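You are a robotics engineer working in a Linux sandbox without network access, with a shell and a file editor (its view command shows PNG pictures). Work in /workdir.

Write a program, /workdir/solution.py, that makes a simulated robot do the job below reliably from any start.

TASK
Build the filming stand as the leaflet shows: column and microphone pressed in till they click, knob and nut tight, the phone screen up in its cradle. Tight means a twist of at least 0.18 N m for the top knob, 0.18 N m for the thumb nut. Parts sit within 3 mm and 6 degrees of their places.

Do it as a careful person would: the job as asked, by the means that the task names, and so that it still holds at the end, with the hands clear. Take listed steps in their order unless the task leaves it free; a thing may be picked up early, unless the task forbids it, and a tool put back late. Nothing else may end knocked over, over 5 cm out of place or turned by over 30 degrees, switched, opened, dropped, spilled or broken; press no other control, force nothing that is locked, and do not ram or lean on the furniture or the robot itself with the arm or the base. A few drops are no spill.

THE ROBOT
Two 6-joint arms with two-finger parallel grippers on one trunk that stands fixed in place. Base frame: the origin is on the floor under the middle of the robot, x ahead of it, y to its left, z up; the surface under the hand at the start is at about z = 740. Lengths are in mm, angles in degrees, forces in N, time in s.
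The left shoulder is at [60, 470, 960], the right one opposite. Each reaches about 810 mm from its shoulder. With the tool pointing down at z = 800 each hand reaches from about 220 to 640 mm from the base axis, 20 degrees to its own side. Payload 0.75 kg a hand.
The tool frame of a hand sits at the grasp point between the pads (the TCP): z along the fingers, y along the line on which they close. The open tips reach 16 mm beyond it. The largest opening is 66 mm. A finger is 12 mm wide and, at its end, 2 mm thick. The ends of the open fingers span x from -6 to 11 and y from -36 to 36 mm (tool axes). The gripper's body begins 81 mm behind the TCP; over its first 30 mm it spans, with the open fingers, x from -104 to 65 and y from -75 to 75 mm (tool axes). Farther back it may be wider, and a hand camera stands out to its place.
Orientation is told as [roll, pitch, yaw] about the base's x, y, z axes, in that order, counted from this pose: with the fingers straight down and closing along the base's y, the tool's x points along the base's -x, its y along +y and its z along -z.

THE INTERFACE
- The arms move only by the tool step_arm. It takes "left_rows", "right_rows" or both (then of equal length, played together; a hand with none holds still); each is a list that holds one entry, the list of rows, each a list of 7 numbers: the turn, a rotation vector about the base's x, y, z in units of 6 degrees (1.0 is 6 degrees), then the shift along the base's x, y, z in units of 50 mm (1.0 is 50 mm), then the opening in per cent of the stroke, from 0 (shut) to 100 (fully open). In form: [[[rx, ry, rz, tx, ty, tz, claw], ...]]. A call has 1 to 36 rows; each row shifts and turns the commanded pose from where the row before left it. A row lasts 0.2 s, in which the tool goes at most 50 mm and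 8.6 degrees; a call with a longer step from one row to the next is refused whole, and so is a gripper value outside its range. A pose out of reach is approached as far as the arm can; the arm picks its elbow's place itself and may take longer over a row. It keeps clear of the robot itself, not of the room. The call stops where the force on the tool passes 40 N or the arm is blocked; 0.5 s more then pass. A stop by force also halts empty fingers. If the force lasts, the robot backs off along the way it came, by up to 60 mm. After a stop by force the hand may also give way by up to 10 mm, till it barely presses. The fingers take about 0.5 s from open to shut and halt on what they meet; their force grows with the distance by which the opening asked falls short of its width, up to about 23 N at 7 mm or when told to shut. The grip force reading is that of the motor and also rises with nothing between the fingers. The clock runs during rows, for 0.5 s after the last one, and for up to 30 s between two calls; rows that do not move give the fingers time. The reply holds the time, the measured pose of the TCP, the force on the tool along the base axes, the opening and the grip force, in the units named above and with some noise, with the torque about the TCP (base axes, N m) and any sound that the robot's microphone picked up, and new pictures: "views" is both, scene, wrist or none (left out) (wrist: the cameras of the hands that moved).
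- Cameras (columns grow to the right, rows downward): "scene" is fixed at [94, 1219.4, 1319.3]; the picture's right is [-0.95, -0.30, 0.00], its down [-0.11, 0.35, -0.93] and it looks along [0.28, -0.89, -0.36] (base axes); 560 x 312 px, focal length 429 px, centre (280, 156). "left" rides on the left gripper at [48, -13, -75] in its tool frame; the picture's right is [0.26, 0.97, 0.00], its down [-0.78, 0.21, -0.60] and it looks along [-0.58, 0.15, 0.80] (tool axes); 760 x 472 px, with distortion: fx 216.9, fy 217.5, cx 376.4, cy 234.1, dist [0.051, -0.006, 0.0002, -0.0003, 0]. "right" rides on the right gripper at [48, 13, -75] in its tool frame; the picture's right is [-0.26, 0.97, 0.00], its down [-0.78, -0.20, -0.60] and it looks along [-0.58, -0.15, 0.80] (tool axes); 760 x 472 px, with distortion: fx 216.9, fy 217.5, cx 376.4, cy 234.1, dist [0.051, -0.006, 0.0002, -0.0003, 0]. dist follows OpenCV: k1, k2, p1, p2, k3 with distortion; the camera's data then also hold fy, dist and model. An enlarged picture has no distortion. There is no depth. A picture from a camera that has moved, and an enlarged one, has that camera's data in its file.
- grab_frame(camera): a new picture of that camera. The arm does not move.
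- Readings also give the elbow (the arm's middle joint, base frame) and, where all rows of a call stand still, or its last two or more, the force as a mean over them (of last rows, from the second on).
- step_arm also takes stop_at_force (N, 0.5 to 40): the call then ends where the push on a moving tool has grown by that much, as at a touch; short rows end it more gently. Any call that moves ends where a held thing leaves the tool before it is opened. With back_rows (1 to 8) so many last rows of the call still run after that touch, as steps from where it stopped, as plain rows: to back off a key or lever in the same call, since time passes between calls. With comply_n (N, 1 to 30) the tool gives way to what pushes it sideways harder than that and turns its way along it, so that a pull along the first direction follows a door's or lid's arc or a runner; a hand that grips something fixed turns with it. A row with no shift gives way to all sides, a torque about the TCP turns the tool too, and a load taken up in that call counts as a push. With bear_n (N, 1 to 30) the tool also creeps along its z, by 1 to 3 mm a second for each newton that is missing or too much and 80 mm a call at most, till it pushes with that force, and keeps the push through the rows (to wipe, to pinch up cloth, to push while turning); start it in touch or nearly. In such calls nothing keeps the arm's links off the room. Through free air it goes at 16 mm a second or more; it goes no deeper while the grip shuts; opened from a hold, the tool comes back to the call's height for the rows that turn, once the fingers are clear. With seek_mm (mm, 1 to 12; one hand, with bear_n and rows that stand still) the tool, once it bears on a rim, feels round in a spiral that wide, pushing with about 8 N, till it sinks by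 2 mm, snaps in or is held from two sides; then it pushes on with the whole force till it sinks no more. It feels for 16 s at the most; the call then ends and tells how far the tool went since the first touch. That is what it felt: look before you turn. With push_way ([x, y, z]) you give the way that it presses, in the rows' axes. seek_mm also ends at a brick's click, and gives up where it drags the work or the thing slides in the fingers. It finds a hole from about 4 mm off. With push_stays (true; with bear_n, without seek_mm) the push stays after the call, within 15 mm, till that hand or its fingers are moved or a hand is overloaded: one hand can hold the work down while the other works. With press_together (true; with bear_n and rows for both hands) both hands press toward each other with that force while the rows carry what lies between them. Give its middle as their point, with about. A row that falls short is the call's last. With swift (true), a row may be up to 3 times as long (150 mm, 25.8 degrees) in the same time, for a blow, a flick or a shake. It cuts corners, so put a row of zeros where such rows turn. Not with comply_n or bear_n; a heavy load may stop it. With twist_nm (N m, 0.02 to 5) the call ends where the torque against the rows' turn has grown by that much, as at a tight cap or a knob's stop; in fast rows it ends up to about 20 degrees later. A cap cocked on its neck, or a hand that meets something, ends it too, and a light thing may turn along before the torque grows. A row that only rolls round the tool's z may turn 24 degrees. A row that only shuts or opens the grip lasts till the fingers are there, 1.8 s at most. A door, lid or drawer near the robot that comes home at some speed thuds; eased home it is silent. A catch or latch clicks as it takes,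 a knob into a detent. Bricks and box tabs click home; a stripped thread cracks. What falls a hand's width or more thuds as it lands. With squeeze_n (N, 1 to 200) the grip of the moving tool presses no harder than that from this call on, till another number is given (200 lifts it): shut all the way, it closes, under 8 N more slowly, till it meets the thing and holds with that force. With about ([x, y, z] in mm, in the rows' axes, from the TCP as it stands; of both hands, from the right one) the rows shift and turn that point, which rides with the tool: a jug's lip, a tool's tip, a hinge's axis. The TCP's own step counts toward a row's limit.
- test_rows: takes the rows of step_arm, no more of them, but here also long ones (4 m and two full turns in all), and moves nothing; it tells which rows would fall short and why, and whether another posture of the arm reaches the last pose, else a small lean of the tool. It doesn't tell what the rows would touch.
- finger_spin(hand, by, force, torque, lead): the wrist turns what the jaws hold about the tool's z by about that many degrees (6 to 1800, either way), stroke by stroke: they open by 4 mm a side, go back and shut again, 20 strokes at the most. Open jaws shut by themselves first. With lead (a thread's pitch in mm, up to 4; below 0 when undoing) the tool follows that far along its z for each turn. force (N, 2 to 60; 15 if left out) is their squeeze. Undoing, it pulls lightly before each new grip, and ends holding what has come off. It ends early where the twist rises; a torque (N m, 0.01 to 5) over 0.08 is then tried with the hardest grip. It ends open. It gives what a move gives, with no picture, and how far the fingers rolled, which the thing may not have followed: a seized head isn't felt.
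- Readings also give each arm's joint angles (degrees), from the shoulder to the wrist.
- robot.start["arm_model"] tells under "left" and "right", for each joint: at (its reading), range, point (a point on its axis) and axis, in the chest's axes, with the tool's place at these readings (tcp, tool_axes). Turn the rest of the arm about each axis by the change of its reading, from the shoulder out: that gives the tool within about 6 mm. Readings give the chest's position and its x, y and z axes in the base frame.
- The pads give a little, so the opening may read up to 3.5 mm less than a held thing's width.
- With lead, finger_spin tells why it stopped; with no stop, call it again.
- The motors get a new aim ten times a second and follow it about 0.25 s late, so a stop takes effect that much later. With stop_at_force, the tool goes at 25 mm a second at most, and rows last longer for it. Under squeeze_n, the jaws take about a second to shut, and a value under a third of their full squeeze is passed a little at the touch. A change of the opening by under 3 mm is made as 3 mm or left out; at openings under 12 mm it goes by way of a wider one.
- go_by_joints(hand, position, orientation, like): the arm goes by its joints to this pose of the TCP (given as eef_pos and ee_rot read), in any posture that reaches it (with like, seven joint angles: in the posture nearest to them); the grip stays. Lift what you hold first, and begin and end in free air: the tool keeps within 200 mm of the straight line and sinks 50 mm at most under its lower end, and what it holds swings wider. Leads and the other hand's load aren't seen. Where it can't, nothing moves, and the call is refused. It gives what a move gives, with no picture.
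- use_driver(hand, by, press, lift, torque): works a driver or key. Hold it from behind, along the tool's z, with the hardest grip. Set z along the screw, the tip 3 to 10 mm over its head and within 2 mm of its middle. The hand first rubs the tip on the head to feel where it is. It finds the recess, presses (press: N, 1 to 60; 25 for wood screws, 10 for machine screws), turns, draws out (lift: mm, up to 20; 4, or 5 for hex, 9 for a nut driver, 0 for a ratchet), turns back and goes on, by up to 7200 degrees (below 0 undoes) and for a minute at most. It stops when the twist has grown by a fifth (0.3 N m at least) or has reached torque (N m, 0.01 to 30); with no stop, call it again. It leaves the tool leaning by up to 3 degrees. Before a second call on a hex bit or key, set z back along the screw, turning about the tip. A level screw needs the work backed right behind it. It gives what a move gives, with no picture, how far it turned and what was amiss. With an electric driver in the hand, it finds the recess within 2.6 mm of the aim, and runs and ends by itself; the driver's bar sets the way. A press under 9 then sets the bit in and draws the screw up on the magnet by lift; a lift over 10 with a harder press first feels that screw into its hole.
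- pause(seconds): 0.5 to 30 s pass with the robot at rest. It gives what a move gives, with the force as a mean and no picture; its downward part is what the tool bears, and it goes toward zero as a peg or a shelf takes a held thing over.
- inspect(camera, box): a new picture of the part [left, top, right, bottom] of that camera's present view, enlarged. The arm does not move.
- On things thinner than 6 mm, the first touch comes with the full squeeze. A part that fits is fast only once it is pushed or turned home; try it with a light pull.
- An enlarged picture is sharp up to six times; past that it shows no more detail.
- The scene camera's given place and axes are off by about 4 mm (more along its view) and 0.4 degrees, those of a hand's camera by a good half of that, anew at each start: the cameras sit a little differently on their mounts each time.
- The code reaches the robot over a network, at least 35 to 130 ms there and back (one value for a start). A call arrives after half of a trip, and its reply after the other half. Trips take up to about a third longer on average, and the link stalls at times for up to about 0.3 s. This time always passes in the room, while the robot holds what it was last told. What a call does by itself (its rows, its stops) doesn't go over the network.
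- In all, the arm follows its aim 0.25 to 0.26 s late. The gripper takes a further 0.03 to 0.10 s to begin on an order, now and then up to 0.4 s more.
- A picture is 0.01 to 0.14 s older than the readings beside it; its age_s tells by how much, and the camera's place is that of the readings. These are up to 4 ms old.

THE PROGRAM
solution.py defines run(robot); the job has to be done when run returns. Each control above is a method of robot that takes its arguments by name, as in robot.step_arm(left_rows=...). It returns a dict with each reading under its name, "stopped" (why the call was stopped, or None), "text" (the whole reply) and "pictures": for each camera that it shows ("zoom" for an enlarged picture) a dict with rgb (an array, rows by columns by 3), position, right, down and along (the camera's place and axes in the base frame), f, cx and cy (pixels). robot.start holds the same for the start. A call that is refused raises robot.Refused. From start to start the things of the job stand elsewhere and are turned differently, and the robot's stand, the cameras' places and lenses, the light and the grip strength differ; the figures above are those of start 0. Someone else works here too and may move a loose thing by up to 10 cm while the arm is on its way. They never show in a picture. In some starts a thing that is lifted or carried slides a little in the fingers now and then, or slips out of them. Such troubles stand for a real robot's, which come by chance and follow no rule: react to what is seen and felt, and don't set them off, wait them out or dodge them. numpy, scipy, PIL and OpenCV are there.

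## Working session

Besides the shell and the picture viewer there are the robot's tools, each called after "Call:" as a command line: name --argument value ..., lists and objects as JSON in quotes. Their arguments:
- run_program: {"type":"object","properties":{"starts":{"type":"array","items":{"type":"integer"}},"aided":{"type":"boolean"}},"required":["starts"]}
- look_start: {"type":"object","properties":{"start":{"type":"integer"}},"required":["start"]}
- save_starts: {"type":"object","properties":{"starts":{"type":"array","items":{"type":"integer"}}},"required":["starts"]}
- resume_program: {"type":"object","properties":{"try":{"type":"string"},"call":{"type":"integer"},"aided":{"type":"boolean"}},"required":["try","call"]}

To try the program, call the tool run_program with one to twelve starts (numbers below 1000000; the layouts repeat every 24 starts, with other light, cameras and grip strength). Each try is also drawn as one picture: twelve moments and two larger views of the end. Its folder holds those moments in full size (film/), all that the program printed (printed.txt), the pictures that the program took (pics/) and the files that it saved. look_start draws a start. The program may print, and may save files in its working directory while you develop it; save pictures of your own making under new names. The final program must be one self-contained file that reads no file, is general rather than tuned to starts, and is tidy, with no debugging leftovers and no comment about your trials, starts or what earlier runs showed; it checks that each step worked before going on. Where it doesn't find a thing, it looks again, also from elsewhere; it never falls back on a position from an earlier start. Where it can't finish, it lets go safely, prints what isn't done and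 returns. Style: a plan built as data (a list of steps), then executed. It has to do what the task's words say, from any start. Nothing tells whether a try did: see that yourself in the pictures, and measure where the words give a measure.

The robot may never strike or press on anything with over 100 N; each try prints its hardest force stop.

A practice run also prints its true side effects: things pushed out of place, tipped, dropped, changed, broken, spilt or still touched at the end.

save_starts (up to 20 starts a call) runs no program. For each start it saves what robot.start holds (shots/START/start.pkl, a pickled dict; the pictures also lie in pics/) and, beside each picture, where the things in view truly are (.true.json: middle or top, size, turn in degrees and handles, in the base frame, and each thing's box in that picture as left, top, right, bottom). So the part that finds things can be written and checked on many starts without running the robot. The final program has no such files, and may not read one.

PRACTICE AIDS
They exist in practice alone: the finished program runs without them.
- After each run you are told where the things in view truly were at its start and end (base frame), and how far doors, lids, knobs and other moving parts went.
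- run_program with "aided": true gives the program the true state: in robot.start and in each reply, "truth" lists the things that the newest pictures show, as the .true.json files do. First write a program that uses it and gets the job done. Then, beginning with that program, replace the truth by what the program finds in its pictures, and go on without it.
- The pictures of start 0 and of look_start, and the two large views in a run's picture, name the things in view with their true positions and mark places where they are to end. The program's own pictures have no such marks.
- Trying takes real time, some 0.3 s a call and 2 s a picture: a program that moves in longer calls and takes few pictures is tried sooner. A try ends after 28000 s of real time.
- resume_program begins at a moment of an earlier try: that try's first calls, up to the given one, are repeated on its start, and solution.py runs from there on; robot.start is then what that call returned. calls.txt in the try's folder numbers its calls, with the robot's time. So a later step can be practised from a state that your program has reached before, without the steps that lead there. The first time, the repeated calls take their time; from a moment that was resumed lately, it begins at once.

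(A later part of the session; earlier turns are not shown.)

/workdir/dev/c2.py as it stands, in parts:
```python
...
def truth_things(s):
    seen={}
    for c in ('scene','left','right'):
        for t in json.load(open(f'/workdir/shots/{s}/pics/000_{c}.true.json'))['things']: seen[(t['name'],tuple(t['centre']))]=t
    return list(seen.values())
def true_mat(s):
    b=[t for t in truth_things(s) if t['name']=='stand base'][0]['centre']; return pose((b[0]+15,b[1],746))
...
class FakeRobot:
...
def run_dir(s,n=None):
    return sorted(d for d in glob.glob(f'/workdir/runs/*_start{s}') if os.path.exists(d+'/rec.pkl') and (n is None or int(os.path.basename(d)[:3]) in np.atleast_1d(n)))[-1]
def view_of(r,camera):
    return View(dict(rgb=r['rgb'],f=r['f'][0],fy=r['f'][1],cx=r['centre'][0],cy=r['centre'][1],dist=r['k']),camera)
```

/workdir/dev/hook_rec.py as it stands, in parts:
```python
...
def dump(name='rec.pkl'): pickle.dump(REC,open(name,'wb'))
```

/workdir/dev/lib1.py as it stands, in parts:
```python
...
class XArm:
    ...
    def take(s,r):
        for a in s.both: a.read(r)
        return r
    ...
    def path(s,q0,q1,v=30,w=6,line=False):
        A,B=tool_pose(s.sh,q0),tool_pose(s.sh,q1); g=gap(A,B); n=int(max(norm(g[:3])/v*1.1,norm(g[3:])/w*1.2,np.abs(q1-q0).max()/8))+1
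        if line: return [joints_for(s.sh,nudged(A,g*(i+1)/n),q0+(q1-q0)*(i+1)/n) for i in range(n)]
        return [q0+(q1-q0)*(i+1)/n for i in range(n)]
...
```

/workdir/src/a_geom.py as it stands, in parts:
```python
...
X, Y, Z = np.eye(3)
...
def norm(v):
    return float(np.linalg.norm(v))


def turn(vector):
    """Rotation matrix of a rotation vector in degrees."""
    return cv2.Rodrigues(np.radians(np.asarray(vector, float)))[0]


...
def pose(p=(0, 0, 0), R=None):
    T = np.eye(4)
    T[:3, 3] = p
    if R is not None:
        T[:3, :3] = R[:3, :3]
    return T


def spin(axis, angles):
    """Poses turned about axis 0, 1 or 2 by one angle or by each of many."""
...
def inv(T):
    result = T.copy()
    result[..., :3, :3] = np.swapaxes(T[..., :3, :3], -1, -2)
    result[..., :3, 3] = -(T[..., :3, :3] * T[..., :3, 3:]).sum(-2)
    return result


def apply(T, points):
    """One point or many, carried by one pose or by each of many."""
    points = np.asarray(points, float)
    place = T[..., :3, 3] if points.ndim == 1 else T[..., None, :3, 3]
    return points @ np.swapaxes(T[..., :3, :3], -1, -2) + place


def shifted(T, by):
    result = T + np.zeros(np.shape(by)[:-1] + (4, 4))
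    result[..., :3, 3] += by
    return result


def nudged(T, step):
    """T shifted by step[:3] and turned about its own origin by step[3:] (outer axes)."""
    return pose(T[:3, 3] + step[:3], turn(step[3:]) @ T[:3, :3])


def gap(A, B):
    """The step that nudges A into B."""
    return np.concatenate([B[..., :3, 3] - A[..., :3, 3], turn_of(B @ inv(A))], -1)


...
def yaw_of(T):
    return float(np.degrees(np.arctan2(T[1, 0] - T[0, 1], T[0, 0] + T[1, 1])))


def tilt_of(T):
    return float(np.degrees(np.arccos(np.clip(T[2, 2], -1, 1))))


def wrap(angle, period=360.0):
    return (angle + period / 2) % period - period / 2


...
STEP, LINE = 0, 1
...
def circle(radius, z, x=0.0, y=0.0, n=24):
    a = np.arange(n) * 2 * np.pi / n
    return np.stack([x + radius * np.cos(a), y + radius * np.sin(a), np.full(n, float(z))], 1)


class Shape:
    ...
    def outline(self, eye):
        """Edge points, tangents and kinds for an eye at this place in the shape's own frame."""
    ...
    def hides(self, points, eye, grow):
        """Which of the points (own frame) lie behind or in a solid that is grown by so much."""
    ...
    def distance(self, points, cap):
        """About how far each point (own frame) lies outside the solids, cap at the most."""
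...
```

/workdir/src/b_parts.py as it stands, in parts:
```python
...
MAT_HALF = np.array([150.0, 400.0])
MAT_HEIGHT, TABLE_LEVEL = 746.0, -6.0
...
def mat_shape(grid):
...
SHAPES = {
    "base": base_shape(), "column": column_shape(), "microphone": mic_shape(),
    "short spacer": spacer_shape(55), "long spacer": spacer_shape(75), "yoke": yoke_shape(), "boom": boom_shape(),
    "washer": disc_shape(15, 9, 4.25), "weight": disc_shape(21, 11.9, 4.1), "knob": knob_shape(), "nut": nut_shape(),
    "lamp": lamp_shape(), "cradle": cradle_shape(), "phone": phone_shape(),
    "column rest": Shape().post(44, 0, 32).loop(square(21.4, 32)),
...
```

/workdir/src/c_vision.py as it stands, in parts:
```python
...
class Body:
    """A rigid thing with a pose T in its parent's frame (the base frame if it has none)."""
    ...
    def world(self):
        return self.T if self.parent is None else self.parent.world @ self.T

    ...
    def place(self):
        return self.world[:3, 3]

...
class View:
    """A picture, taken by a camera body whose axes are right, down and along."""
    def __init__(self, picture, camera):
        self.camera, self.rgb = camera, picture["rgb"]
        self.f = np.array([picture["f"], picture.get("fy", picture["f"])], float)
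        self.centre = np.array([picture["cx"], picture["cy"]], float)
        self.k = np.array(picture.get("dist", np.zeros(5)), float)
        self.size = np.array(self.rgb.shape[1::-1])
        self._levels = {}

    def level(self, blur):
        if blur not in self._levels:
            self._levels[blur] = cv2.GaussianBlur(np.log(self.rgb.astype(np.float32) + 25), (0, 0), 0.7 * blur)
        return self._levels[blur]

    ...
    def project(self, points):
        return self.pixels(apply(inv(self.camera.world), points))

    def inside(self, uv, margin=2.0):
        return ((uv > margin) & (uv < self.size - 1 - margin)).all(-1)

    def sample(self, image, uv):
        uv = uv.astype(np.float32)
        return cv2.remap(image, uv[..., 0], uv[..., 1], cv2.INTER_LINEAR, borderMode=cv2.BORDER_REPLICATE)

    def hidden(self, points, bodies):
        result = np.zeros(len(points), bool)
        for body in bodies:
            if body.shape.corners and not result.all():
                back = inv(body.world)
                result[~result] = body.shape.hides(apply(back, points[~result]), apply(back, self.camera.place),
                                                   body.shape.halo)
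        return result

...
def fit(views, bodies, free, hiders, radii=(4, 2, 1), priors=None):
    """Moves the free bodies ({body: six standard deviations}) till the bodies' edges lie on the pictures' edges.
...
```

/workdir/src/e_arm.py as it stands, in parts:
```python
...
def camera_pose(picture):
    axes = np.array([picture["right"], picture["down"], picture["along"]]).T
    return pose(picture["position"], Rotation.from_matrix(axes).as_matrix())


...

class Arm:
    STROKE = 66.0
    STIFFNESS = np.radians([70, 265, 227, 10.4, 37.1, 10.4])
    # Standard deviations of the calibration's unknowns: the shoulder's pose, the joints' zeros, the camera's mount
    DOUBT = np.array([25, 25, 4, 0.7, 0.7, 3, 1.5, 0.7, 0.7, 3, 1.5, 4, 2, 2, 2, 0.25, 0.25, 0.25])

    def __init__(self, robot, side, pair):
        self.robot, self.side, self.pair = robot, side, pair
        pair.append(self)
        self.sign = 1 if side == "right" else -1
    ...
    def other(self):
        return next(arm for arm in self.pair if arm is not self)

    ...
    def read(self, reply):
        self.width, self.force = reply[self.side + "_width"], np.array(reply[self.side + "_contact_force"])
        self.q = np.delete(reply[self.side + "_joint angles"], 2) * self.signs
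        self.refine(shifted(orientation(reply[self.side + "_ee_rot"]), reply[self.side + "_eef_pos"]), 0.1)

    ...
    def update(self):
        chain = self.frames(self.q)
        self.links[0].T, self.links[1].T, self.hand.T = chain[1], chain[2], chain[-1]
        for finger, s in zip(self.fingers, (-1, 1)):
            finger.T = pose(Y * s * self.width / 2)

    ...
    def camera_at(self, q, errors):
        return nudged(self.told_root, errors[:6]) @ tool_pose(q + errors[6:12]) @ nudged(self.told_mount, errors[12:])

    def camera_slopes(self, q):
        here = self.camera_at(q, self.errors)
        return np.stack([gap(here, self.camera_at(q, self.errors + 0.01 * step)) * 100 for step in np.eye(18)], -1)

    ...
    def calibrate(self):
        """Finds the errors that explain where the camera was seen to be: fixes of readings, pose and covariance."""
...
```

View /workdir/dev/sheet.png

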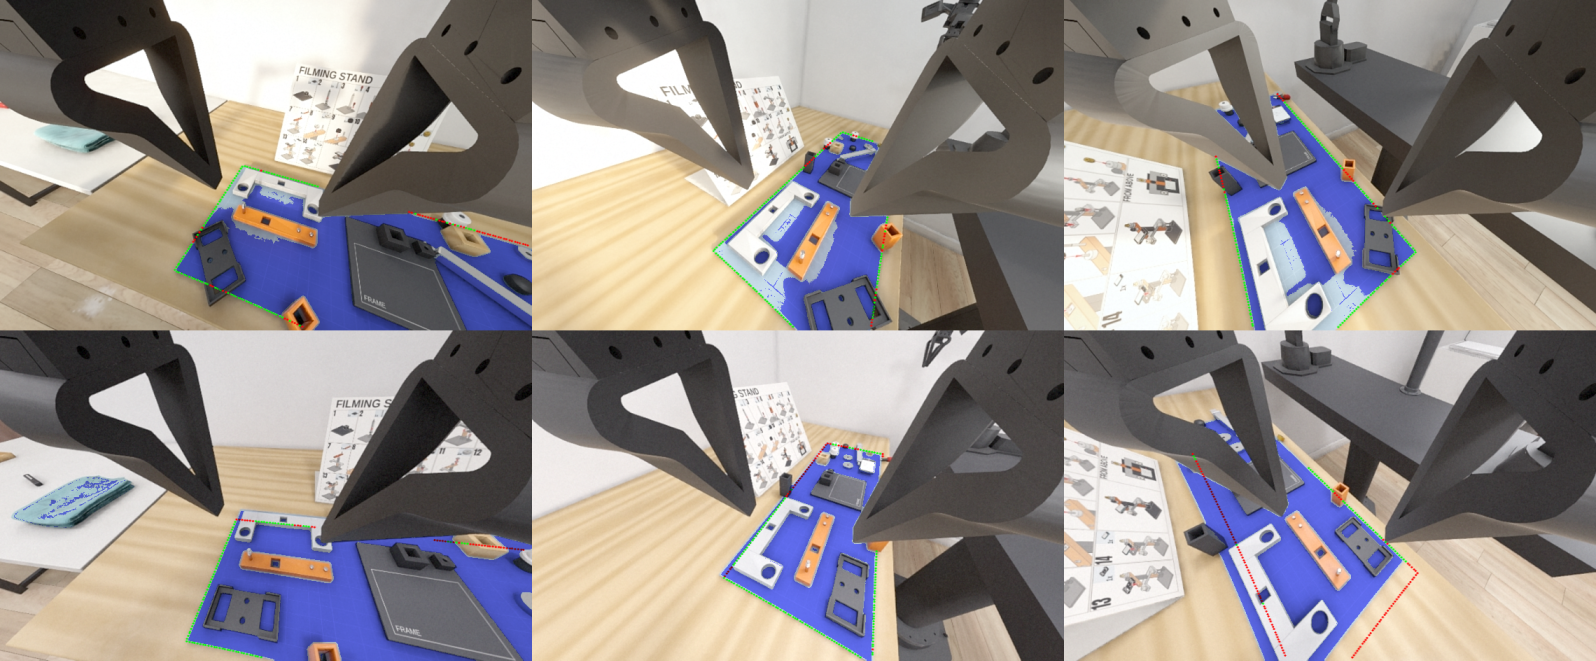

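```bash
cd /workdir; cat > src/f_mat.py <<'EOF'
# ---------------------------------------------------------------------------
# Finding the mat, which gives the world its frame and the arms their calibration
# ---------------------------------------------------------------------------
MAT_OUTLINE, MAT_GRID = Body("mat", mat_shape(False)), Body("mat", mat_shape(True))


def tones(rgb):
    """Brightness, blueness and redness, as logarithms."""
    r, g, b = np.moveaxis(np.log(np.asarray(rgb, np.float32) + 12), -1, 0)
    return np.stack([(r + g + b) / 3, b - r, (r + b) / 2 - g], -1)


def blue_and_wood(view):
    """Which pixels have the colour of the mat, and which that of the table."""
    light, blue, red = np.moveaxis(tones(cv2.GaussianBlur(view.rgb, (0, 0), 1)), -1, 0)
    least = np.interp(view.rgb.max(2), (215, 250), (0.22, 0.06))
    plain = (np.abs(blue) < 1.0) & (np.abs(red) < 0.14) & (light > 3.9)
    return plain & (blue > least), plain & (blue < -least)


def align_with_mat(views, slopes, spread):
    """The unknowns that lay the views' blue pixels on the mat and their wood beside it, and how well they do.

    slopes: for each view, how its camera moves with the unknowns; spread: their covariance."""
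    sights, factor = [], np.linalg.cholesky(spread)
    for view, slope in zip(views, slopes):
        u, v = (a.ravel() for a in np.meshgrid(*(np.arange(2, n, 6) for n in view.size)))
        flat = cv2.undistortPoints((np.stack([u, v], 1) - view.centre) / view.f, np.eye(3), view.k)[:, 0]
        eye, rays = view.camera.place, np.hstack([flat, np.ones((len(flat), 1))]) @ view.camera.world[:3, :3].T
        ground = eye - rays * (eye[2] / np.minimum(rays[:, 2:], -0.02))
        blue, wood = (mask[v, u] for mask in blue_and_wood(view))
        keep = (np.abs(ground[:, :2]) < MAT_HALF + 120).all(1) & (blue | wood)
        sights.append((eye, rays[keep], blue[keep], slope @ factor))

    def chances(x, softness):
        result = []
        for eye, rays, blue, slope in sights:
            step = slope @ x
            turned, eye = rays @ turn(step[3:]).T, eye + step[:3]
            beyond = np.abs(eye[:2] - turned[:, :2] * (eye[2] / np.minimum(turned[:, 2:], -0.02))) - MAT_HALF
            result.append(0.5 + np.where(blue, -0.47, 0.47) * np.tanh(np.maximum(*beyond.T) / softness))
        return np.concatenate(result)

    x = np.zeros(len(spread))
    for softness in (20, 7, 3):
        x = minimize(lambda x: x @ x / 2 - 0.2 * np.log(chances(x, softness)).sum(), x, method="BFGS",
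                     options={"gtol": 0.1, "maxiter": 30}).x
    blue = np.concatenate([sight[2] for sight in sights])
    return factor @ x, float((chances(x, 3)[blue] > 0.5).sum() / (blue.sum() + 30))


def mat_in(picture):
    """The mat's pose in the robot's frame, roughly; None if the picture doesn't show it."""
    view = View(picture, Body("camera", None, camera_pose(picture)))
    grid = np.stack(np.meshgrid(np.arange(150, 900, 5), np.arange(-800, 800, 5), [MAT_HEIGHT]), -1)[:, :, 0]
    uv = view.project(grid)
    blue = view.sample(blue_and_wood(view)[0].astype(np.float32), uv)
    score = cv2.blur(np.where(view.inside(uv), blue - 0.1, 0), (60, 160), borderType=cv2.BORDER_CONSTANT)
    mat = pose(grid[np.unravel_index(score.argmax(), score.shape)])
    view.camera.T = inv(mat) @ camera_pose(picture)
    lever = np.vstack([np.radians(np.cross(Z, view.camera.place))[:, None], Z[:, None]])
    step, share = align_with_mat([view], [np.eye(6)], np.diag([30, 40, 2, 0.15, 0.15, 0.15]) ** 2 + 9 * lever @ lever.T)
    seen = camera_pose(picture) @ inv(nudged(view.camera.T, step))
    return pose((*seen[:2, 3], MAT_HEIGHT), spin(2, yaw_of(seen))) if share > 0.4 else None


def calibrate_on_mat(arm, shots):
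    """Calibrates an arm by the mat's edges and grid; returns how many of its shots showed them clearly."""
    for shot in shots:
        shot.camera.T = arm.camera_at(shot.q, arm.errors)
    arm.errors = arm.errors + align_with_mat([shot.views[0] for shot in shots],
                                             [arm.camera_slopes(shot.q) for shot in shots], np.diag(arm.DOUBT ** 2))[0]
    for radii in ((8, 5, 3, 2, 1), (4, 2, 1)):
        arm.fixes = []
        for shot in shots:
            shot.camera.T = arm.camera_at(shot.q, arm.errors)
            share = fit(shot.views, [MAT_GRID], {shot.camera: [5] * 3 + [1] * 3}, shot.blinders, radii)[MAT_GRID][0]
            shot.share=share
            if share > 0.15:
                arm.fixes.append((shot.q, shot.camera.T, 4 * shot.camera.doubt))
        arm.calibrate()
    return len(arm.fixes)
EOF
python3 - <<'EOF'
s=open('/workdir/src/e_arm.py').read()
s=s.replace('''class Arm:
''','''class Shot:
    """Pictures from one posture of an arm, with a camera of their own that stays when the arm goes on."""

    def __init__(self, arm, views):
        self.arm, self.q, self.views = arm, arm.q, views
        self.camera = Body("camera", None, arm.camera.world)
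        self.blinders = [Body(b.name, b.shape, inv(self.camera.T) @ b.world, self.camera) for b in arm.blinders]
        for view in views:
            view.camera = self.camera


class Arm:
''')
open('/workdir/src/e_arm.py','w').write(s)
EOF
cat > dev/cal1.py <<'EOF'
exec(open('/workdir/dev/c2.py').read())
def load(s,verbose=True,n=None):
    d=run_dir(s,n); R=pickle.load(open(d+'/rec.pkl','rb')); rob=FakeRobot(pickle.load(open(d+'/start.pkl','rb')))
    arms=[]; Arm(rob,'right',arms); Arm(rob,'left',arms); mat=mat_in(rob.start['pictures']['scene'])
    if verbose: print('mat',gap(true_mat(s),mat))
    for a in arms: a.told_root=inv(mat)@a.shoulder; a.calibrate()
    shots=[]
    for f,z in zip(R[:20:2],R[1:20:2]):
        a=[a for a in arms if a.side==f['side']][0]; a.q,a.width=f['q'],f['width']; a.other.q,a.other.width=f['oq'],f['owidth']; a.update(); a.other.update()
        shots.append(Shot(a,[view_of(f,None),view_of(z,None)]))
    for a in arms:
        t=time.time(); mine=[x for x in shots if x.arm is a]; calibrate_on_mat(a,mine)
        if verbose: print(s,a.side,np.array([x.share for x in mine]),'res',np.abs([gap(a.camera_at(q,a.errors),T) for q,T,_ in a.fixes]).max(0),'root',gap(inv(true_mat(s))@a.shoulder,a.root),round(time.time()-t,1))
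    return arms,shots
if __name__=='__main__':
    for s in map(int,sys.argv[1:]): arms,shots=load(s)
EOF
python3 dev/cal1.py 0 1 4 5 7 8 9 13
```

```text
mat [ -0.46 -34.74   0.     0.     0.    -0.68]
0 right [0.19 0.23 0.27 0.32 0.21] res [0.51 0.47 0.36 0.1  0.07 0.02] root [ 0.6  -3.23  1.73  0.21 -0.41 -0.77] 2.2
0 left [0.3  0.35 0.42 0.5  0.31] res [0.32 0.45 0.33 0.04 0.06 0.04] root [ 0.69  0.07 -1.37 -0.03  0.44  0.14] 2.2
mat [-5.42  2.44  0.    0.    0.   -0.3 ]
1 right [0.26 0.32 0.35 0.38 0.29] res [0.48 0.16 0.32 0.07 0.06 0.04] root [ 2.98 -5.91  1.11  0.46  0.   -0.91] 2.5
1 left [0.31 0.29 0.38 0.41 0.34] res [0.25 0.62 0.21 0.09 0.05 0.02] root [-2.14  0.67 -0.98 -0.19  0.23  0.7 ] 2.3
mat [-0.78 -7.62  0.    0.    0.   -1.61]
4 right [0.27 0.3  0.33 0.42 0.29] res [0.45 0.42 0.3  0.04 0.08 0.03] root [-2.02 -2.21  0.13  0.03  0.3   0.62] 2.2
4 left [0.31 0.31 0.42 0.51 0.36] res [0.6  0.52 0.31 0.05 0.11 0.03] root [-6.06  2.33 -0.77 -0.11  0.14  0.43] 2.2
mat [-1.29 11.35  0.    0.    0.    0.01]
5 right [0.24 0.28 0.34 0.38 0.25] res [0.68 0.15 0.19 0.06 0.15 0.03] root [-0.88 -1.9   1.15  0.09  0.28 -0.11] 2.3
5 left [0.36 0.4  0.48 0.55 0.37] res [0.54 0.49 0.18 0.04 0.05 0.05] root [ 5.69  4.03 -0.33 -0.29 -0.13  1.25] 2.8
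mat [ 4.04  0.25  0.    0.    0.   -0.84]
7 right [0.24 0.29 0.36 0.41 0.3 ] res [0.33 0.44 0.27 0.08 0.1  0.05] root [-7.24 -3.55  0.67  0.17  0.02 -0.4 ] 2.2
7 left [0.39 0.37 0.5  0.57 0.41] res [0.17 0.22 0.26 0.02 0.04 0.02] root [-1.04 -1.88  1.65  0.21 -0.05 -0.73] 2.1
mat [13.54  8.65  0.    0.    0.    0.54]
8 right [0.32 0.36 0.43 0.52 0.35] res [0.25 0.45 0.2  0.06 0.05 0.03] root [-1.41 -2.27 -1.09  0.26 -0.1  -0.44] 2.7
8 left [0.32 0.25 0.37 0.43 0.34] res [0.76 0.39 0.31 0.04 0.13 0.04] root [ 8.82 -1.32 -0.81  0.27  0.2  -0.77] 2.2
mat [-2.35  0.92  0.    0.    0.   -0.35]
9 right [0.17 0.18 0.22 0.24 0.14] res [0.36 0.13 0.26 0.03 0.05 0.03] root [ 0.75 -1.49  2.13  0.05 -0.09 -0.19] 2.2
9 left [0.34 0.29 0.38 0.46 0.36] res [0.64 0.36 0.28 0.05 0.07 0.02] root [ 4.79 -0.25  0.43 -0.06 -0.09 -0.07] 2.3
mat [-2.54 -8.53  0.    0.    0.   -0.92]
13 right [0.19 0.22 0.3  0.35 0.2 ] res [0.52 0.24 0.16 0.06 0.1  0.03] root [-0.21 -3.27  1.94  0.12  0.12 -0.39] 2.2
13 left [0.29 0.28 0.37 0.43 0.29] res [0.36 0.11 0.18 0.04 0.05 0.05] root [ 4.13 -0.32  0.41  0.06  0.4   0.06] 2.6
```

```bash
cd /workdir; cat > dev/prep.py <<'EOF'
exec(open('/workdir/dev/cal1.py').read().split("if __name__")[0])
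import re
def cached(s):
    f=f'/workdir/dev/cache_{s}.pkl'
    if not os.path.exists(f):
        arms,shots=load(s,False)
        pickle.dump(([(a.told_root,a.errors,a.fixes) for a in arms],[(x.camera.T,[b.T for b in x.blinders]) for x in shots]),open(f,'wb'))
    A,S=pickle.load(open(f,'rb'))
    d=run_dir(s); R=pickle.load(open(d+'/rec.pkl','rb')); rob=FakeRobot(pickle.load(open(d+'/start.pkl','rb')))
    arms=[]; Arm(rob,'right',arms); Arm(rob,'left',arms); shots=[]
    for a,(r,e,fx) in zip(arms,A): a.told_root,a.errors,a.fixes=r,e,fx; a.calibrate()
    for f,z,(T,B) in zip(R[:20:2],R[1:20:2],S):
        a=[a for a in arms if a.side==f['side']][0]; a.q,a.width=f['q'],f['width']; a.other.q,a.other.width=f['oq'],f['owidth']; a.update(); a.other.update()
        shots.append(Shot(a,[view_of(f,None),view_of(z,None)])); shots[-1].camera.T=T
    return arms,shots
def true_parts(s):
    M=inv(true_mat(s)); out=[]
    for t in truth_things(s):
        n=NAMES[t['name']]; out.append((n,apply(M,t['centre']),t['yaw']+90,t['tilt']))
    return out
EOF
cat > /tmp/t1.py <<'EOF'
exec(open('/workdir/dev/prep.py').read())
S={}
for s in (0,1,4,5,7,8,9,13):
    arms,shots=cached(s)
    bodies=[]
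    for n,c,yaw,tilt in true_parts(s):
        if tilt<10: T=spin(2,yaw); bodies.append(Body(n,SHAPES[n],shifted(T,c-apply(T,CENTRE[n]))))
    for x in shots:
        v=x.views[1]; tn=tones(cv2.GaussianBlur(v.rgb,(0,0),1)); bl,wd=blue_and_wood(v); m=np.median(tn[bl],0)
        S.setdefault('mat abs',[]).append(m); S.setdefault('mat',[]).extend(tn[bl][::5000]-m); S.setdefault('wood',[]).extend(tn[wd][::5000]-m)
        for b in bodies:
            p=apply(b.world,b.shape.skin); p=p[p[:,2]>p[:,2].max()*.0+4]; uv=v.project(p); ok=v.inside(uv); p,uv=p[ok],uv[ok]
            if len(p)<20: continue
            ok=~v.hidden(p,bodies+x.blinders)
            if ok.sum()>20: S.setdefault(b.name,[]).append(np.median(v.sample(tn,uv[ok][None])[0],0)-m)
for n,a in S.items():
    print('%-13s'%n,len(a),*np.percentile(a,[2,15,50,85,98],axis=0).T)
EOF
python3 /tmp/t1.py
```

```text
mat abs       80 [4.98 5.04 5.21 5.31 5.43] [0.2  0.28 0.32 0.38 0.41] [-0.03 -0.03 -0.02 -0.01  0.01]
mat           1683 [-0.7  -0.18 -0.    0.08  0.22] [-0.14 -0.03 -0.    0.03  0.09] [-0.01 -0.    0.    0.01  0.03]
wood          1951 [-1.04 -0.3  -0.01  0.13  0.33] [-1.02 -0.8  -0.68 -0.57 -0.48] [-0.07 -0.05 -0.03  0.    0.03]
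lamp          76 [0.06 0.13 0.2  0.32 0.48] [-0.49 -0.4  -0.34 -0.3  -0.29] [0.01 0.01 0.02 0.03 0.03]
washer        35 [-0.02  0.05  0.14  0.22  0.39] [-0.34 -0.31 -0.27 -0.23 -0.2 ] [0.02 0.02 0.02 0.03 0.03]
weight        89 [-0.1  -0.04  0.08  0.28  0.39] [-0.37 -0.33 -0.27 -0.24 -0.16] [0.01 0.02 0.03 0.03 0.03]
phone         48 [0.11 0.23 0.29 0.37 0.42] [-0.37 -0.35 -0.32 -0.3  -0.28] [0.01 0.01 0.02 0.03 0.03]
knob          39 [-1.06 -0.93 -0.78 -0.7  -0.59] [-0.37 -0.26 -0.17 -0.1  -0.02] [0.03 0.04 0.04 0.04 0.05]
nut           33 [-0.58 -0.51 -0.28 -0.04  0.2 ] [-1.31 -1.22 -0.91 -0.7  -0.33] [-0.31 -0.27 -0.19 -0.11  0.  ]
base          72 [-0.75 -0.63 -0.49 -0.34 -0.24] [-0.36 -0.3  -0.24 -0.2  -0.18] [0.04 0.04 0.04 0.05 0.05]
short spacer  45 [-0.72 -0.55 -0.39 -0.19 -0.06] [-1.71 -1.48 -1.17 -0.73 -0.56] [-0.07 -0.02  0.05  0.13  0.16]
long spacer   38 [-1.39 -1.21 -0.94 -0.82 -0.68] [-0.44 -0.35 -0.24 -0.14 -0.06] [0.02 0.03 0.04 0.05 0.06]
boom          51 [-0.33 -0.28 -0.16 -0.01  0.1 ] [-1.6  -1.28 -0.97 -0.71 -0.64] [-0.05 -0.03  0.02  0.05  0.07]
yoke          42 [-0.04  0.03  0.14  0.3   0.39] [-0.37 -0.33 -0.29 -0.22 -0.19] [0.01 0.02 0.02 0.03 0.03]
cradle        39 [-0.82 -0.74 -0.6  -0.49 -0.26] [-0.3  -0.27 -0.23 -0.22 -0.16] [0.03 0.03 0.04 0.05 0.05]
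column        5 [-0.04 -0.04  0.01  0.03  0.05] [-0.38 -0.37 -0.34 -0.31 -0.31] [0.03 0.03 0.03 0.03 0.03]
```

```bash
cd /workdir; cat >> src/b_parts.py <<'EOF'

# A part's paints from its foot up (each reaches to that height), the turn about its z that changes nothing,
# and the ways in which it can rest (tilts about its x and y), the usual one first
KINDS = {
    "base": ({"dark": 99}, 360, [(0, 0)]),
    "yoke": ({"pale": 99}, 360, [(0, 0), (180, 0)]),
    "boom": ({"orange": 15.7, "pale": 99}, 360, [(0, 0), (90, 0), (-90, 0)]),
    "cradle": ({"dark": 99}, 180, [(0, 0), (180, 0)]),
    "phone": ({"pale": 99}, 360, [(0, 0)]),
    "column rest": ({"wood": 99}, 90, [(0, 0)]),
    "column": ({"pale": 999}, 90, [(0, 91.7)]),
    "lamp": ({"dark": 23.7, "pale": 99}, 0, [(0, 0), (0, 77), (0, 101), (0, 180)]),
    "long spacer": ({"dark": 99}, 90, [(0, 0), (0, 90)]),
    "short spacer": ({"orange": 99}, 90, [(0, 0), (0, 90)]),
    "microphone rest": ({"wood": 99}, 90, [(0, 0)]),
    "microphone": ({"pale": 13.8, "dark": 43.6, "red": 99}, 0, [(0, 83)]),
    "weight": ({"pale": 99}, 0, [(0, 0), (0, 90)]),
    "knob": ({"dark": 99}, 0, [(0, 0), (0, 90), (0, 170)]),
    "washer": ({"pale": 99}, 0, [(0, 0), (0, 90)]),
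    "nut": ({"brass": 99}, 0, [(0, 0), (0, 180), (0, 90)]),
}
EOF
cat > src/h_search.py <<'EOF'
# ---------------------------------------------------------------------------
# Finding parts
# ---------------------------------------------------------------------------
# Each paint's tones against those of the mat: means, then standard deviations
PAINTS = {
    "mat": ((-0.1, 0.0, 0.0), (0.4, 0.08, 0.03)), "wood": ((-0.1, -0.68, -0.03), (0.4, 0.15, 0.035)),
    "pale": ((0.15, -0.3, 0.02), (0.22, 0.08, 0.03)), "dark": ((-0.75, -0.23, 0.04), (0.33, 0.11, 0.03)),
    "orange": ((-0.25, -1.15, 0.03), (0.3, 0.3, 0.06)), "brass": ((-0.25, -0.95, -0.2), (0.3, 0.28, 0.07)),
    "red": ((-0.55, -1.0, 0.4), (0.35, 0.35, 0.16)),
}


def paints_in(view):
    """For each pixel, the chance of each paint."""
    if view.paints is None:
        tone, blue = tones(cv2.GaussianBlur(view.rgb, (0, 0), 0.8)), blue_and_wood(view)[0]
        tone -= np.median(tone[blue], 0) if blue.sum() > 2000 else np.float32((5.2, 0.32, -0.02))
        odds = np.stack([(1 + (((tone - np.float32(mean)) / np.float32(spread)) ** 2).sum(-1) / 8) ** -5.5
                         for mean, spread in PAINTS.values()], -1)
        view.paints = odds / (odds.sum(-1, keepdims=True) + 0.003)
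    return view.paints


def paint_at(kind, points):
    layers = KINDS[kind][0]
    return np.array([list(PAINTS).index(name) for name in layers])[np.searchsorted(list(layers.values()), points[:, 2])]


def ground_at(points, base=None):
    """The height of what a thing would rest on there."""
    height = np.interp((np.abs(points[..., :2]) - MAT_HALF).max(-1), (0, 25), (0, TABLE_LEVEL))
    if base is None:
        return height
    return np.where(np.abs((points[..., :2] - base.place[:2]) @ base.world[:2, :2]).max(-1) < 84, 11.7, height)


def resting(kind, tilts):
    """The pose in which a part so tilted lies on level ground with its middle over the origin."""
    T, shape = spin(0, tilts[0]) @ spin(1, tilts[1]), SHAPES[kind]
    return shifted(T, -np.append(apply(T, shape.middle)[:2], apply(T, shape.hull)[:, 2].min()))


def thinned(count, most):
    return np.linspace(0, count - 1, min(count, most)).astype(int)


class Search:
    """Finds parts in shots: first on plans of the edges and paints that the views agree on, then by a fit."""
    CELL, LAYER = 2.5, 4.0

    def __init__(self, shots, known):
        self.shots, self.known, self.layers = shots, known, {}
        self.base = next((body for body in known if body.name == "base"), None)
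        self.grid = np.stack(np.meshgrid(np.arange(-230, 320, self.CELL), np.arange(-600, 600, self.CELL),
                                         indexing="ij"), -1)
        self.ground = ground_at(self.grid, self.base)

    def layer(self, index):
        """At a height over the ground: the edges' direction (its angle doubled), then the chance of each paint."""
        if index not in self.layers:
            points = np.dstack([self.grid, self.ground + index * self.LAYER])
            total, weights = 0, 0.02
            for shot in self.shots:
                view, ray = shot.views[0], shot.camera.place - points
                uv, square = view.project(points), (ray ** 2).sum(-1)
                weight = np.minimum(300 * ray[..., 2].clip(0) / square, 1) ** 3 * view.inside(uv)
                weight = weight.astype(np.float32) * view.sample(shot.open, uv / 4)
                plan = view.sample(view.level(1), uv)
                gx, gy = (cv2.Sobel(plan, -1, *order) / 4 for order in ((0, 1), (1, 0)))
                xx, yy, xy = (gx * gx).mean(-1), (gy * gy).mean(-1), (gx * gy).mean(-1)
                edges = np.dstack([xx - yy, 2 * xy]) / (xx + yy + 0.1 ** 2)[..., None]
                total = total + weight[..., None] * np.dstack([edges, view.sample(paints_in(view), uv)])
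                weights = weights + weight
            self.layers[index] = np.moveaxis(total / weights[..., None], -1, 0).copy()
        return self.layers[index]

    def guesses(self, kind, T, count):
        """The likeliest poses for a part that rests like T, with their scores."""
        shape, back = SHAPES[kind], inv(T)
        eyes = apply(back, circle(450, 1000, n=6))
        points, tangents, kinds = shape.outline(apply(back, 1000 * Z))
        tangents = tangents @ T[:3, :3].T
        shown = np.mean([~shape.hides(points, eye, -0.35) for eye in eyes], 0) > 0.7
        chosen = np.flatnonzero(shown & (np.abs(tangents[:, 2]) < 0.4) & (kinds == STEP))
        chosen = chosen[thinned(len(chosen), 70)]
        faces = shape.skin[np.all([~shape.hides(shape.skin, eye, -0.35) for eye in eyes], 0)]
        faces = faces[np.argsort(-cKDTree(points).query(faces)[0].clip(0, 4), kind="stable")[:len(faces) // 2]]
        faces = faces[thinned(len(faces), 20)]
        marks, paints = apply(T, np.vstack([points[chosen], faces])), paint_at(kind, faces)
        layers = [self.layer(index) for index in np.round(marks[:, 2] / self.LAYER).astype(int)]
        tinted = np.mean([layer[2 + paint] for layer, paint in zip(layers[len(chosen):], paints)], 0)
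        size = int(shape.radius / self.CELL)
        cells = np.argwhere(cv2.blur(tinted, (size, size)) > 0.06)
        flat, width = cells @ (tinted.shape[1], 1), tinted.shape[1]
        period = KINDS[kind][1] if tilt_of(T) < 5 else 360
        bearings, found = np.degrees(np.arctan2(tangents[chosen, 1], tangents[chosen, 0])), []
        for yaw in np.linspace(0, period, max(1, int(period * shape.radius / 250)), endpoint=False):
            offsets = np.round(apply(spin(2, yaw), marks)[:, :2] / self.CELL).astype(int) @ (width, 1)
            edge, tint = np.zeros((2, len(cells)), np.float32)
            for layer, offset, angle in zip(layers, offsets, np.radians(2 * (bearings + yaw))):
                for channel, factor in enumerate((np.cos(angle), np.sin(angle))):
                    edge -= np.float32(factor) * layer[channel].take(flat + offset, mode="clip")
            for layer, offset, paint in zip(layers[len(chosen):], offsets[len(chosen):], paints):
                tint += layer[2 + paint].take(flat + offset, mode="clip")
            score = (edge / len(chosen)).clip(0) * (0.15 + tint / len(faces))
            found += [(score[i], *cells[i], yaw) for i in np.argsort(-score)[:150]]
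        kept = []
        for score, i, j, yaw in sorted(found, reverse=True):
            if all(np.hypot(i - a, j - b) > 4 or abs(wrap(yaw - c, period or 1)) > 25 for _, a, b, c in kept):
                kept.append((score, i, j, yaw))
                if len(kept) == count:
                    break
        return [(score, shifted(spin(2, yaw), (*self.grid[i, j], self.ground[i, j])) @ T) for score, i, j, yaw in kept]

    def overlaps(self, body):
        core = body.shape.middle + 0.7 * (body.shape.skin - body.shape.middle)
        points = apply(body.world, core)
        return any((other.shape.distance(apply(inv(other.world), points), 1) < -1).mean() > 0.25
                   for other in self.known if not other.name.endswith("rest"))

    def rate(self, body, radii=(6, 4, 2, 1), doubt=(4, 4, 3, 4, 4, 4)):
        """Fits the body to the nearest shots; returns how well its edges and its paints agree with them."""
        middle = apply(body.world, body.shape.middle)
        shots = [shot for shot in self.shots if shot.sees(middle)]
        shots = sorted(shots, key=lambda shot: norm(shot.camera.place - middle))[:5]
        views = [next((v for v in shot.views[::-1] if v.inside(v.project(middle), 15)), shot.views[0]) for shot in shots]
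        share, count = fit(views, [body], {body: doubt}, self.known, radii)[body]
        skin, agreement = apply(body.world, body.shape.skin), [[0.0]]
        for view in views:
            shown = view.inside(view.project(skin)) & ~view.hidden(skin, [body] + self.known)
            if shown.any():
                chances = view.sample(paints_in(view), view.project(skin[shown])[None])[0]
                agreement.append(chances[np.arange(len(chances)), paint_at(body.name, body.shape.skin[shown])])
        return share * count / (count + 15), float(np.concatenate(agreement).mean())

    def find(self, kind, poses, count=4):
        """The best body of this kind that rests like one of the poses, and its merit."""
        guesses = [guess for T in poses for guess in self.guesses(kind, T, 12)]
        bodies = [(score, Body(kind, SHAPES[kind], T)) for score, T in sorted(guesses, key=lambda guess: -guess[0])]
        bodies = [(score, body) for score, body in bodies if not self.overlaps(body)][:count]
        return [(score, self.rate(body), body) for score, body in bodies]
EOF
python3 - <<'EOF'
s=open('/workdir/src/c_vision.py').read()
s=s.replace("        self._levels = {}\n","        self.blinders, self.paints, self._levels = [], None, {}\n")
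s=s.replace('''        for body in bodies:
            if body.shape.corners and''','''        for body in bodies + self.blinders:
            if body.shape.corners and''')
open('/workdir/src/c_vision.py','w').write(s)
s=open('/workdir/src/e_arm.py').read()
s=s.replace('''        self.blinders = [Body(b.name, b.shape, inv(self.camera.T) @ b.world, self.camera) for b in arm.blinders]
        for view in views:
            view.camera = self.camera
''','''        blinders = [Body(b.name, b.shape, inv(self.camera.T) @ b.world, self.camera) for b in arm.blinders]
        for view in views:
            view.camera, view.blinders = self.camera, blinders

    @cached_property
    def open(self):
        """A mask of the first view at a quarter of its size: 1 where the robot doesn't hide the table."""
        view = self.views[0]
        uv = np.stack(np.meshgrid(*(np.arange(0, n, 4) for n in view.size)), -1)
        hidden = view.hidden(view.ground(uv.reshape(-1, 2)), []).reshape(uv.shape[:2])
        return cv2.erode(np.float32(~hidden), None)

    def sees(self, point):
        view = self.views[0]
        return view.inside(view.project(point), 8) and not view.hidden(point[None], [])[0]
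''')
open('/workdir/src/e_arm.py','w').write(s)
s=open('/workdir/src/c_vision.py').read()
s=s.replace('''    def inside(self, uv''','''    def rays(self, uv):
        flat = cv2.undistortPoints((uv - self.centre) / self.f, np.eye(3), self.k)[:, 0]
        return np.hstack([flat, np.ones((len(flat), 1))]) @ self.camera.world[:3, :3].T

    def ground(self, uv):
        """Where the pixels' rays meet the level of the mat."""
        rays, eye = self.rays(uv), self.camera.place
        return eye - rays * (eye[2] / np.minimum(rays[:, 2:], -0.02))

    def inside(self, uv''')
open('/workdir/src/c_vision.py','w').write(s)
s=open('/workdir/src/f_mat.py').read()
old=s[s.index("        u, v = (a.ravel()"):s.index("    def chances")]
new='''        uv = np.stack(np.meshgrid(*(np.arange(2, n, 6) for n in view.size)), -1).reshape(-1, 2)
        blue, wood = (mask[uv[:, 1], uv[:, 0]] for mask in blue_and_wood(view))
        keep = (np.abs(view.ground(uv)[:, :2]) < MAT_HALF + 120).all(1) & (blue | wood)
        sights.append((view.camera.place, view.rays(uv)[keep], blue[keep], slope @ factor))

'''
s=s.replace(old,new).replace("shot.blinders, radii","[], radii").replace("share > 0.15","share > 0.1")
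open('/workdir/src/f_mat.py','w').write(s)
EOF
sed -i 's/\[b.T for b in x.blinders\]/0/' dev/prep.py; rm dev/cache_*
cat > dev/f1.py <<'EOF'
exec(open('/workdir/dev/prep.py').read())
for s in map(int,sys.argv[1:]):
    arms,shots=cached(s); known=[]; S=Search(shots,known); truth=true_parts(s); t0=time.time()
    for kind in KINDS:
        for rep in range(2 if kind in('lamp','weight') else 1):
            t=time.time(); T=resting(kind,KINDS[kind][2][0])
            res=S.find(kind,[shifted(T,Z*11.4) if kind=='phone' else T])
            best=max(res,key=lambda r:r[1][0]*(.2+r[1][1]))[2]; known.append(best)
            def err(b):
                c=apply(b.world,CENTRE.get(kind,(0,0,0))); return min([c-x[1] for x in truth if x[0]==kind] or [c],key=norm)
            print(s,'%-12s'%kind[:12],err(best).round(0),' | '.join('%.2f e%.2f c%.2f %s'%(sc,*r,'*' if norm(err(b))<4 else ' ') for sc,r,b in res),round(time.time()-t,1))
    print(time.time()-t0)
EOF
python3 dev/f1.py 4
```

```text
4 base         [ 0.  0. -0.] 0.54 e0.92 c0.58 * | 0.38 e0.34 c0.56 * | 0.37 e0.30 c0.55 * | 0.35 e0.33 c0.55 * 4.2
4 yoke         [ 0. -0. -0.] 0.58 e0.87 c0.52 * | 0.30 e0.61 c0.51 * | 0.27 e0.49 c0.46   | 0.26 e0.52 c0.52   3.0
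4 boom         [ 0. -0.  0.] 0.39 e0.78 c0.50 * | 0.30 e0.66 c0.42 * | 0.29 e0.55 c0.34   | 0.29 e0.66 c0.51   3.9
4 cradle       [ 0. -0.  1.] 0.54 e0.81 c0.64 * | 0.29 e0.42 c0.59   | 0.29 e0.33 c0.63   | 0.24 e0.60 c0.62 * 1.0
4 phone        [ 0. -0.  0.] 0.62 e0.71 c0.53 * | 0.46 e0.54 c0.51   | 0.43 e0.50 c0.52   | 0.35 e0.43 c0.52   1.7
4 column rest  [ 100. -165.    0.] 0.30 e0.79 c0.50   | 0.21 e0.22 c0.39   | 0.17 e0.17 c0.72   | 0.16 e0.28 c0.40   0.8
4 column       [-0.  1. -0.] 0.46 e0.81 c0.50 * | 0.39 e0.62 c0.52   | 0.36 e0.52 c0.45   | 0.34 e0.53 c0.52   2.6
4 lamp         [0. 0. 1.] 0.48 e0.63 c0.47 * | 0.38 e0.58 c0.46 * | 0.23 e0.17 c0.41   | 0.23 e0.19 c0.35   1.0
4 lamp         [0. 0. 1.] 0.38 e0.58 c0.46 * | 0.23 e0.17 c0.41   | 0.23 e0.19 c0.35   | 0.19 e0.16 c0.58   0.6
4 long spacer  [0. 0. 1.] 0.41 e0.89 c0.47 * | 0.21 e0.14 c0.07   | 0.19 e0.15 c0.19   | 0.17 e0.14 c0.06   0.7
4 short spacer [0. 0. 1.] 0.32 e0.79 c0.46 * | 0.15 e0.14 c0.15   | 0.13 e0.18 c0.15   | 0.12 e0.21 c0.16   0.6
4 microphone r [ -90. -366.   -2.] 0.60 e0.72 c0.44   | 0.27 e0.73 c0.45   | 0.23 e0.68 c0.45   | 0.20 e0.25 c0.34   0.5
4 microphone   [ 0.  1. -0.] 0.47 e0.76 c0.52 * | 0.25 e0.18 c0.44   | 0.22 e0.28 c0.37   | 0.18 e0.18 c0.25   0.8
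4 weight       [0. 0. 0.] 0.70 e0.84 c0.53 * | 0.65 e0.87 c0.65 * | 0.23 e0.19 c0.42   0.3
4 weight       [0. 0. 0.] 0.70 e0.84 c0.53 * | 0.23 e0.19 c0.42   0.2
4 knob         [-0.  0.  0.] 0.74 e0.67 c0.73 * | 0.27 e0.18 c0.59   | 0.25 e0.33 c0.38   | 0.21 e0.16 c0.39   0.4
4 washer       [0. 0. 0.] 0.78 e0.82 c0.70 * | 0.20 e0.14 c0.55   | 0.19 e0.14 c0.57   0.3
4 nut          [ 0.  0. -0.] 0.57 e0.77 c0.48 * | 0.16 e0.46 c0.05   | 0.10 e0.16 c0.34   | 0.09 e0.00 c0.00   0.3
22.879494190216064
```

```bash
cd /workdir; cat > dev/f1.py <<'EOF'
exec(open('/workdir/dev/prep.py').read())
for s in map(int,sys.argv[1:]):
    arms,shots=cached(s); known=[]; S=Search(shots,known); truth=true_parts(s); t0=time.time(); out=[]
    for kind in KINDS:
        for rep in range(2 if kind in('lamp','weight') else 1):
            t=time.time(); T=resting(kind,KINDS[kind][2][0])
            res=S.find(kind,[shifted(T,Z*11.4) if kind=='phone' else T])
            sc,r,best=max(res,key=lambda r:r[1][0]*(.2+r[1][1])); known.append(best)
            def err(b):
                c=apply(b.world,CENTRE.get(kind,(0,0,0))); return min([c-x[1] for x in truth if x[0]==kind] or [c],key=norm)
            out.append('%s %.2f/%.2f/%.2f%s'%(kind[:6],sc,*r,'' if norm(err(best))<2 else str(err(best).round(0))))
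    print(s,', '.join(out),round(time.time()-t0))
    pickle.dump([(b.name,b.T) for b in known],open(f'/workdir/dev/found_{s}.pkl','wb'))
EOF
(python3 dev/f1.py 0 1 5 4 > /tmp/o1 &  python3 dev/f1.py 7 8 9 13 >/tmp/o2; wait); cat /tmp/o1 /tmp/o2
```

```text
0 base 0.68/0.88/0.66, yoke 0.71/0.94/0.52, boom 0.53/0.86/0.50, cradle 0.55/0.72/0.59, phone 0.77/0.66/0.58, column 0.61/0.79/0.48[ 100. -165.    0.], column 0.49/0.79/0.37, lamp 0.64/0.63/0.67, lamp 0.77/0.65/0.64, long s 0.42/0.81/0.64, short  0.35/0.84/0.44, microp 0.29/0.73/0.48[ -90. -366.   -2.], microp 0.48/0.85/0.68, weight 0.78/0.81/0.61, weight 0.80/0.76/0.55, knob 0.77/0.70/0.67, washer 0.82/0.80/0.62, nut 0.70/0.67/0.47 22
1 base 0.64/0.94/0.67, yoke 0.57/0.78/0.77, boom 0.32/0.85/0.44, cradle 0.51/0.83/0.69, phone 0.82/0.77/0.59, column 0.46/0.84/0.56[ 100. -165.    0.], column 0.53/0.87/0.41, lamp 0.82/0.74/0.74, lamp 0.53/0.76/0.59, long s 0.28/0.84/0.65, short  0.41/0.80/0.48, microp 0.66/0.77/0.48[ -89. -366.   -2.], microp 0.48/0.86/0.60, weight 0.85/0.83/0.60, weight 0.88/0.83/0.44, knob 0.75/0.70/0.67, washer 0.82/0.77/0.57, nut 0.64/0.76/0.53 23
5 base 0.70/0.93/0.69, yoke 0.71/0.93/0.46, boom 0.54/0.89/0.48, cradle 0.51/0.79/0.66, phone 0.83/0.77/0.62, column 0.59/0.91/0.57[ 100. -165.    0.], column 0.42/0.83/0.38, lamp 0.75/0.67/0.76, lamp 0.84/0.70/0.70, long s 0.41/0.83/0.63, short  0.35/0.76/0.54, microp 0.26/0.77/0.48[ -90. -365.   -1.], microp 0.56/0.86/0.70, weight 0.82/0.86/0.57, weight 0.89/0.86/0.57, knob 0.78/0.69/0.66, washer 0.76/0.72/0.47, nut 0.62/0.73/0.67 21
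4 base 0.54/0.92/0.58, yoke 0.58/0.87/0.52, boom 0.39/0.78/0.50, cradle 0.54/0.81/0.64, phone 0.62/0.71/0.53, column 0.30/0.79/0.50[ 100. -165.    0.], column 0.46/0.81/0.50, lamp 0.48/0.63/0.47, lamp 0.38/0.58/0.46, long s 0.41/0.89/0.47, short  0.32/0.79/0.46, microp 0.27/0.73/0.45[ -90. -366.   -2.], microp 0.47/0.76/0.52, weight 0.65/0.87/0.65, weight 0.70/0.84/0.53, knob 0.74/0.67/0.73, washer 0.78/0.82/0.70, nut 0.57/0.77/0.48 23
7 base 0.68/0.92/0.68, yoke 0.59/0.90/0.60, boom 0.39/0.84/0.48, cradle 0.49/0.78/0.57, phone 0.81/0.69/0.59, column 0.19/0.65/0.41[ 100. -165.    0.], column 0.18/0.28/0.47[ 21. 436. -98.], lamp 0.76/0.66/0.63, lamp 0.66/0.63/0.64, long s 0.45/0.83/0.70, short  0.30/0.81/0.52, microp 0.70/0.74/0.44[ -90. -366.   -2.], microp 0.58/0.87/0.61, weight 0.76/0.83/0.58, weight 0.78/0.81/0.54, knob 0.74/0.70/0.62, washer 0.83/0.80/0.57, nut 0.62/0.73/0.56 22
8 base 0.68/0.94/0.70, yoke 0.74/0.91/0.51, boom 0.53/0.88/0.49, cradle 0.55/0.85/0.66, phone 0.81/0.83/0.59, column 0.55/0.90/0.52[ 100. -165.    0.], column 0.57/0.87/0.42, lamp 0.73/0.74/0.73, lamp 0.75/0.80/0.72, long s 0.49/0.90/0.65, short  0.35/0.85/0.50, microp 0.26/0.85/0.49[ -90. -365.   -1.], microp 0.20/0.64/0.49[-0. -1. -2.], weight 0.84/0.88/0.57, weight 0.92/0.87/0.56, knob 0.91/0.73/0.68, washer 0.80/0.82/0.47, nut 0.33/0.35/0.39[-1.  0. -3.] 21
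9 base 0.66/0.88/0.68, yoke 0.59/0.90/0.54, boom 0.26/0.86/0.39, cradle 0.52/0.76/0.56, phone 0.81/0.70/0.60, column 0.53/0.87/0.56[ 101. -165.    0.], column 0.41/0.81/0.32, lamp 0.64/0.59/0.67, lamp 0.57/0.55/0.64, long s 0.33/0.69/0.66, short  0.16/0.91/0.34, microp 0.31/0.63/0.47[ -90. -366.   -1.], microp 0.32/0.82/0.68, weight 0.77/0.83/0.56, weight 0.81/0.80/0.57, knob 0.81/0.64/0.62, washer 0.87/0.78/0.55, nut 0.52/0.56/0.40 21
13 base 0.69/0.91/0.70, yoke 0.68/0.95/0.49, boom 0.53/0.88/0.50, cradle 0.49/0.78/0.65, phone 0.83/0.72/0.60, column 0.55/0.89/0.56[ 100. -165.    0.], column 0.47/0.75/0.40, lamp 0.61/0.66/0.69, lamp 0.66/0.53/0.65, long s 0.44/0.80/0.57, short  0.15/0.85/0.36, microp 0.75/0.72/0.47[ -90. -365.   -1.], microp 0.56/0.87/0.72, weight 0.86/0.84/0.55, weight 0.77/0.82/0.56, knob 0.73/0.63/0.55, washer 0.88/0.72/0.59, nut 0.59/0.68/0.41 22
```

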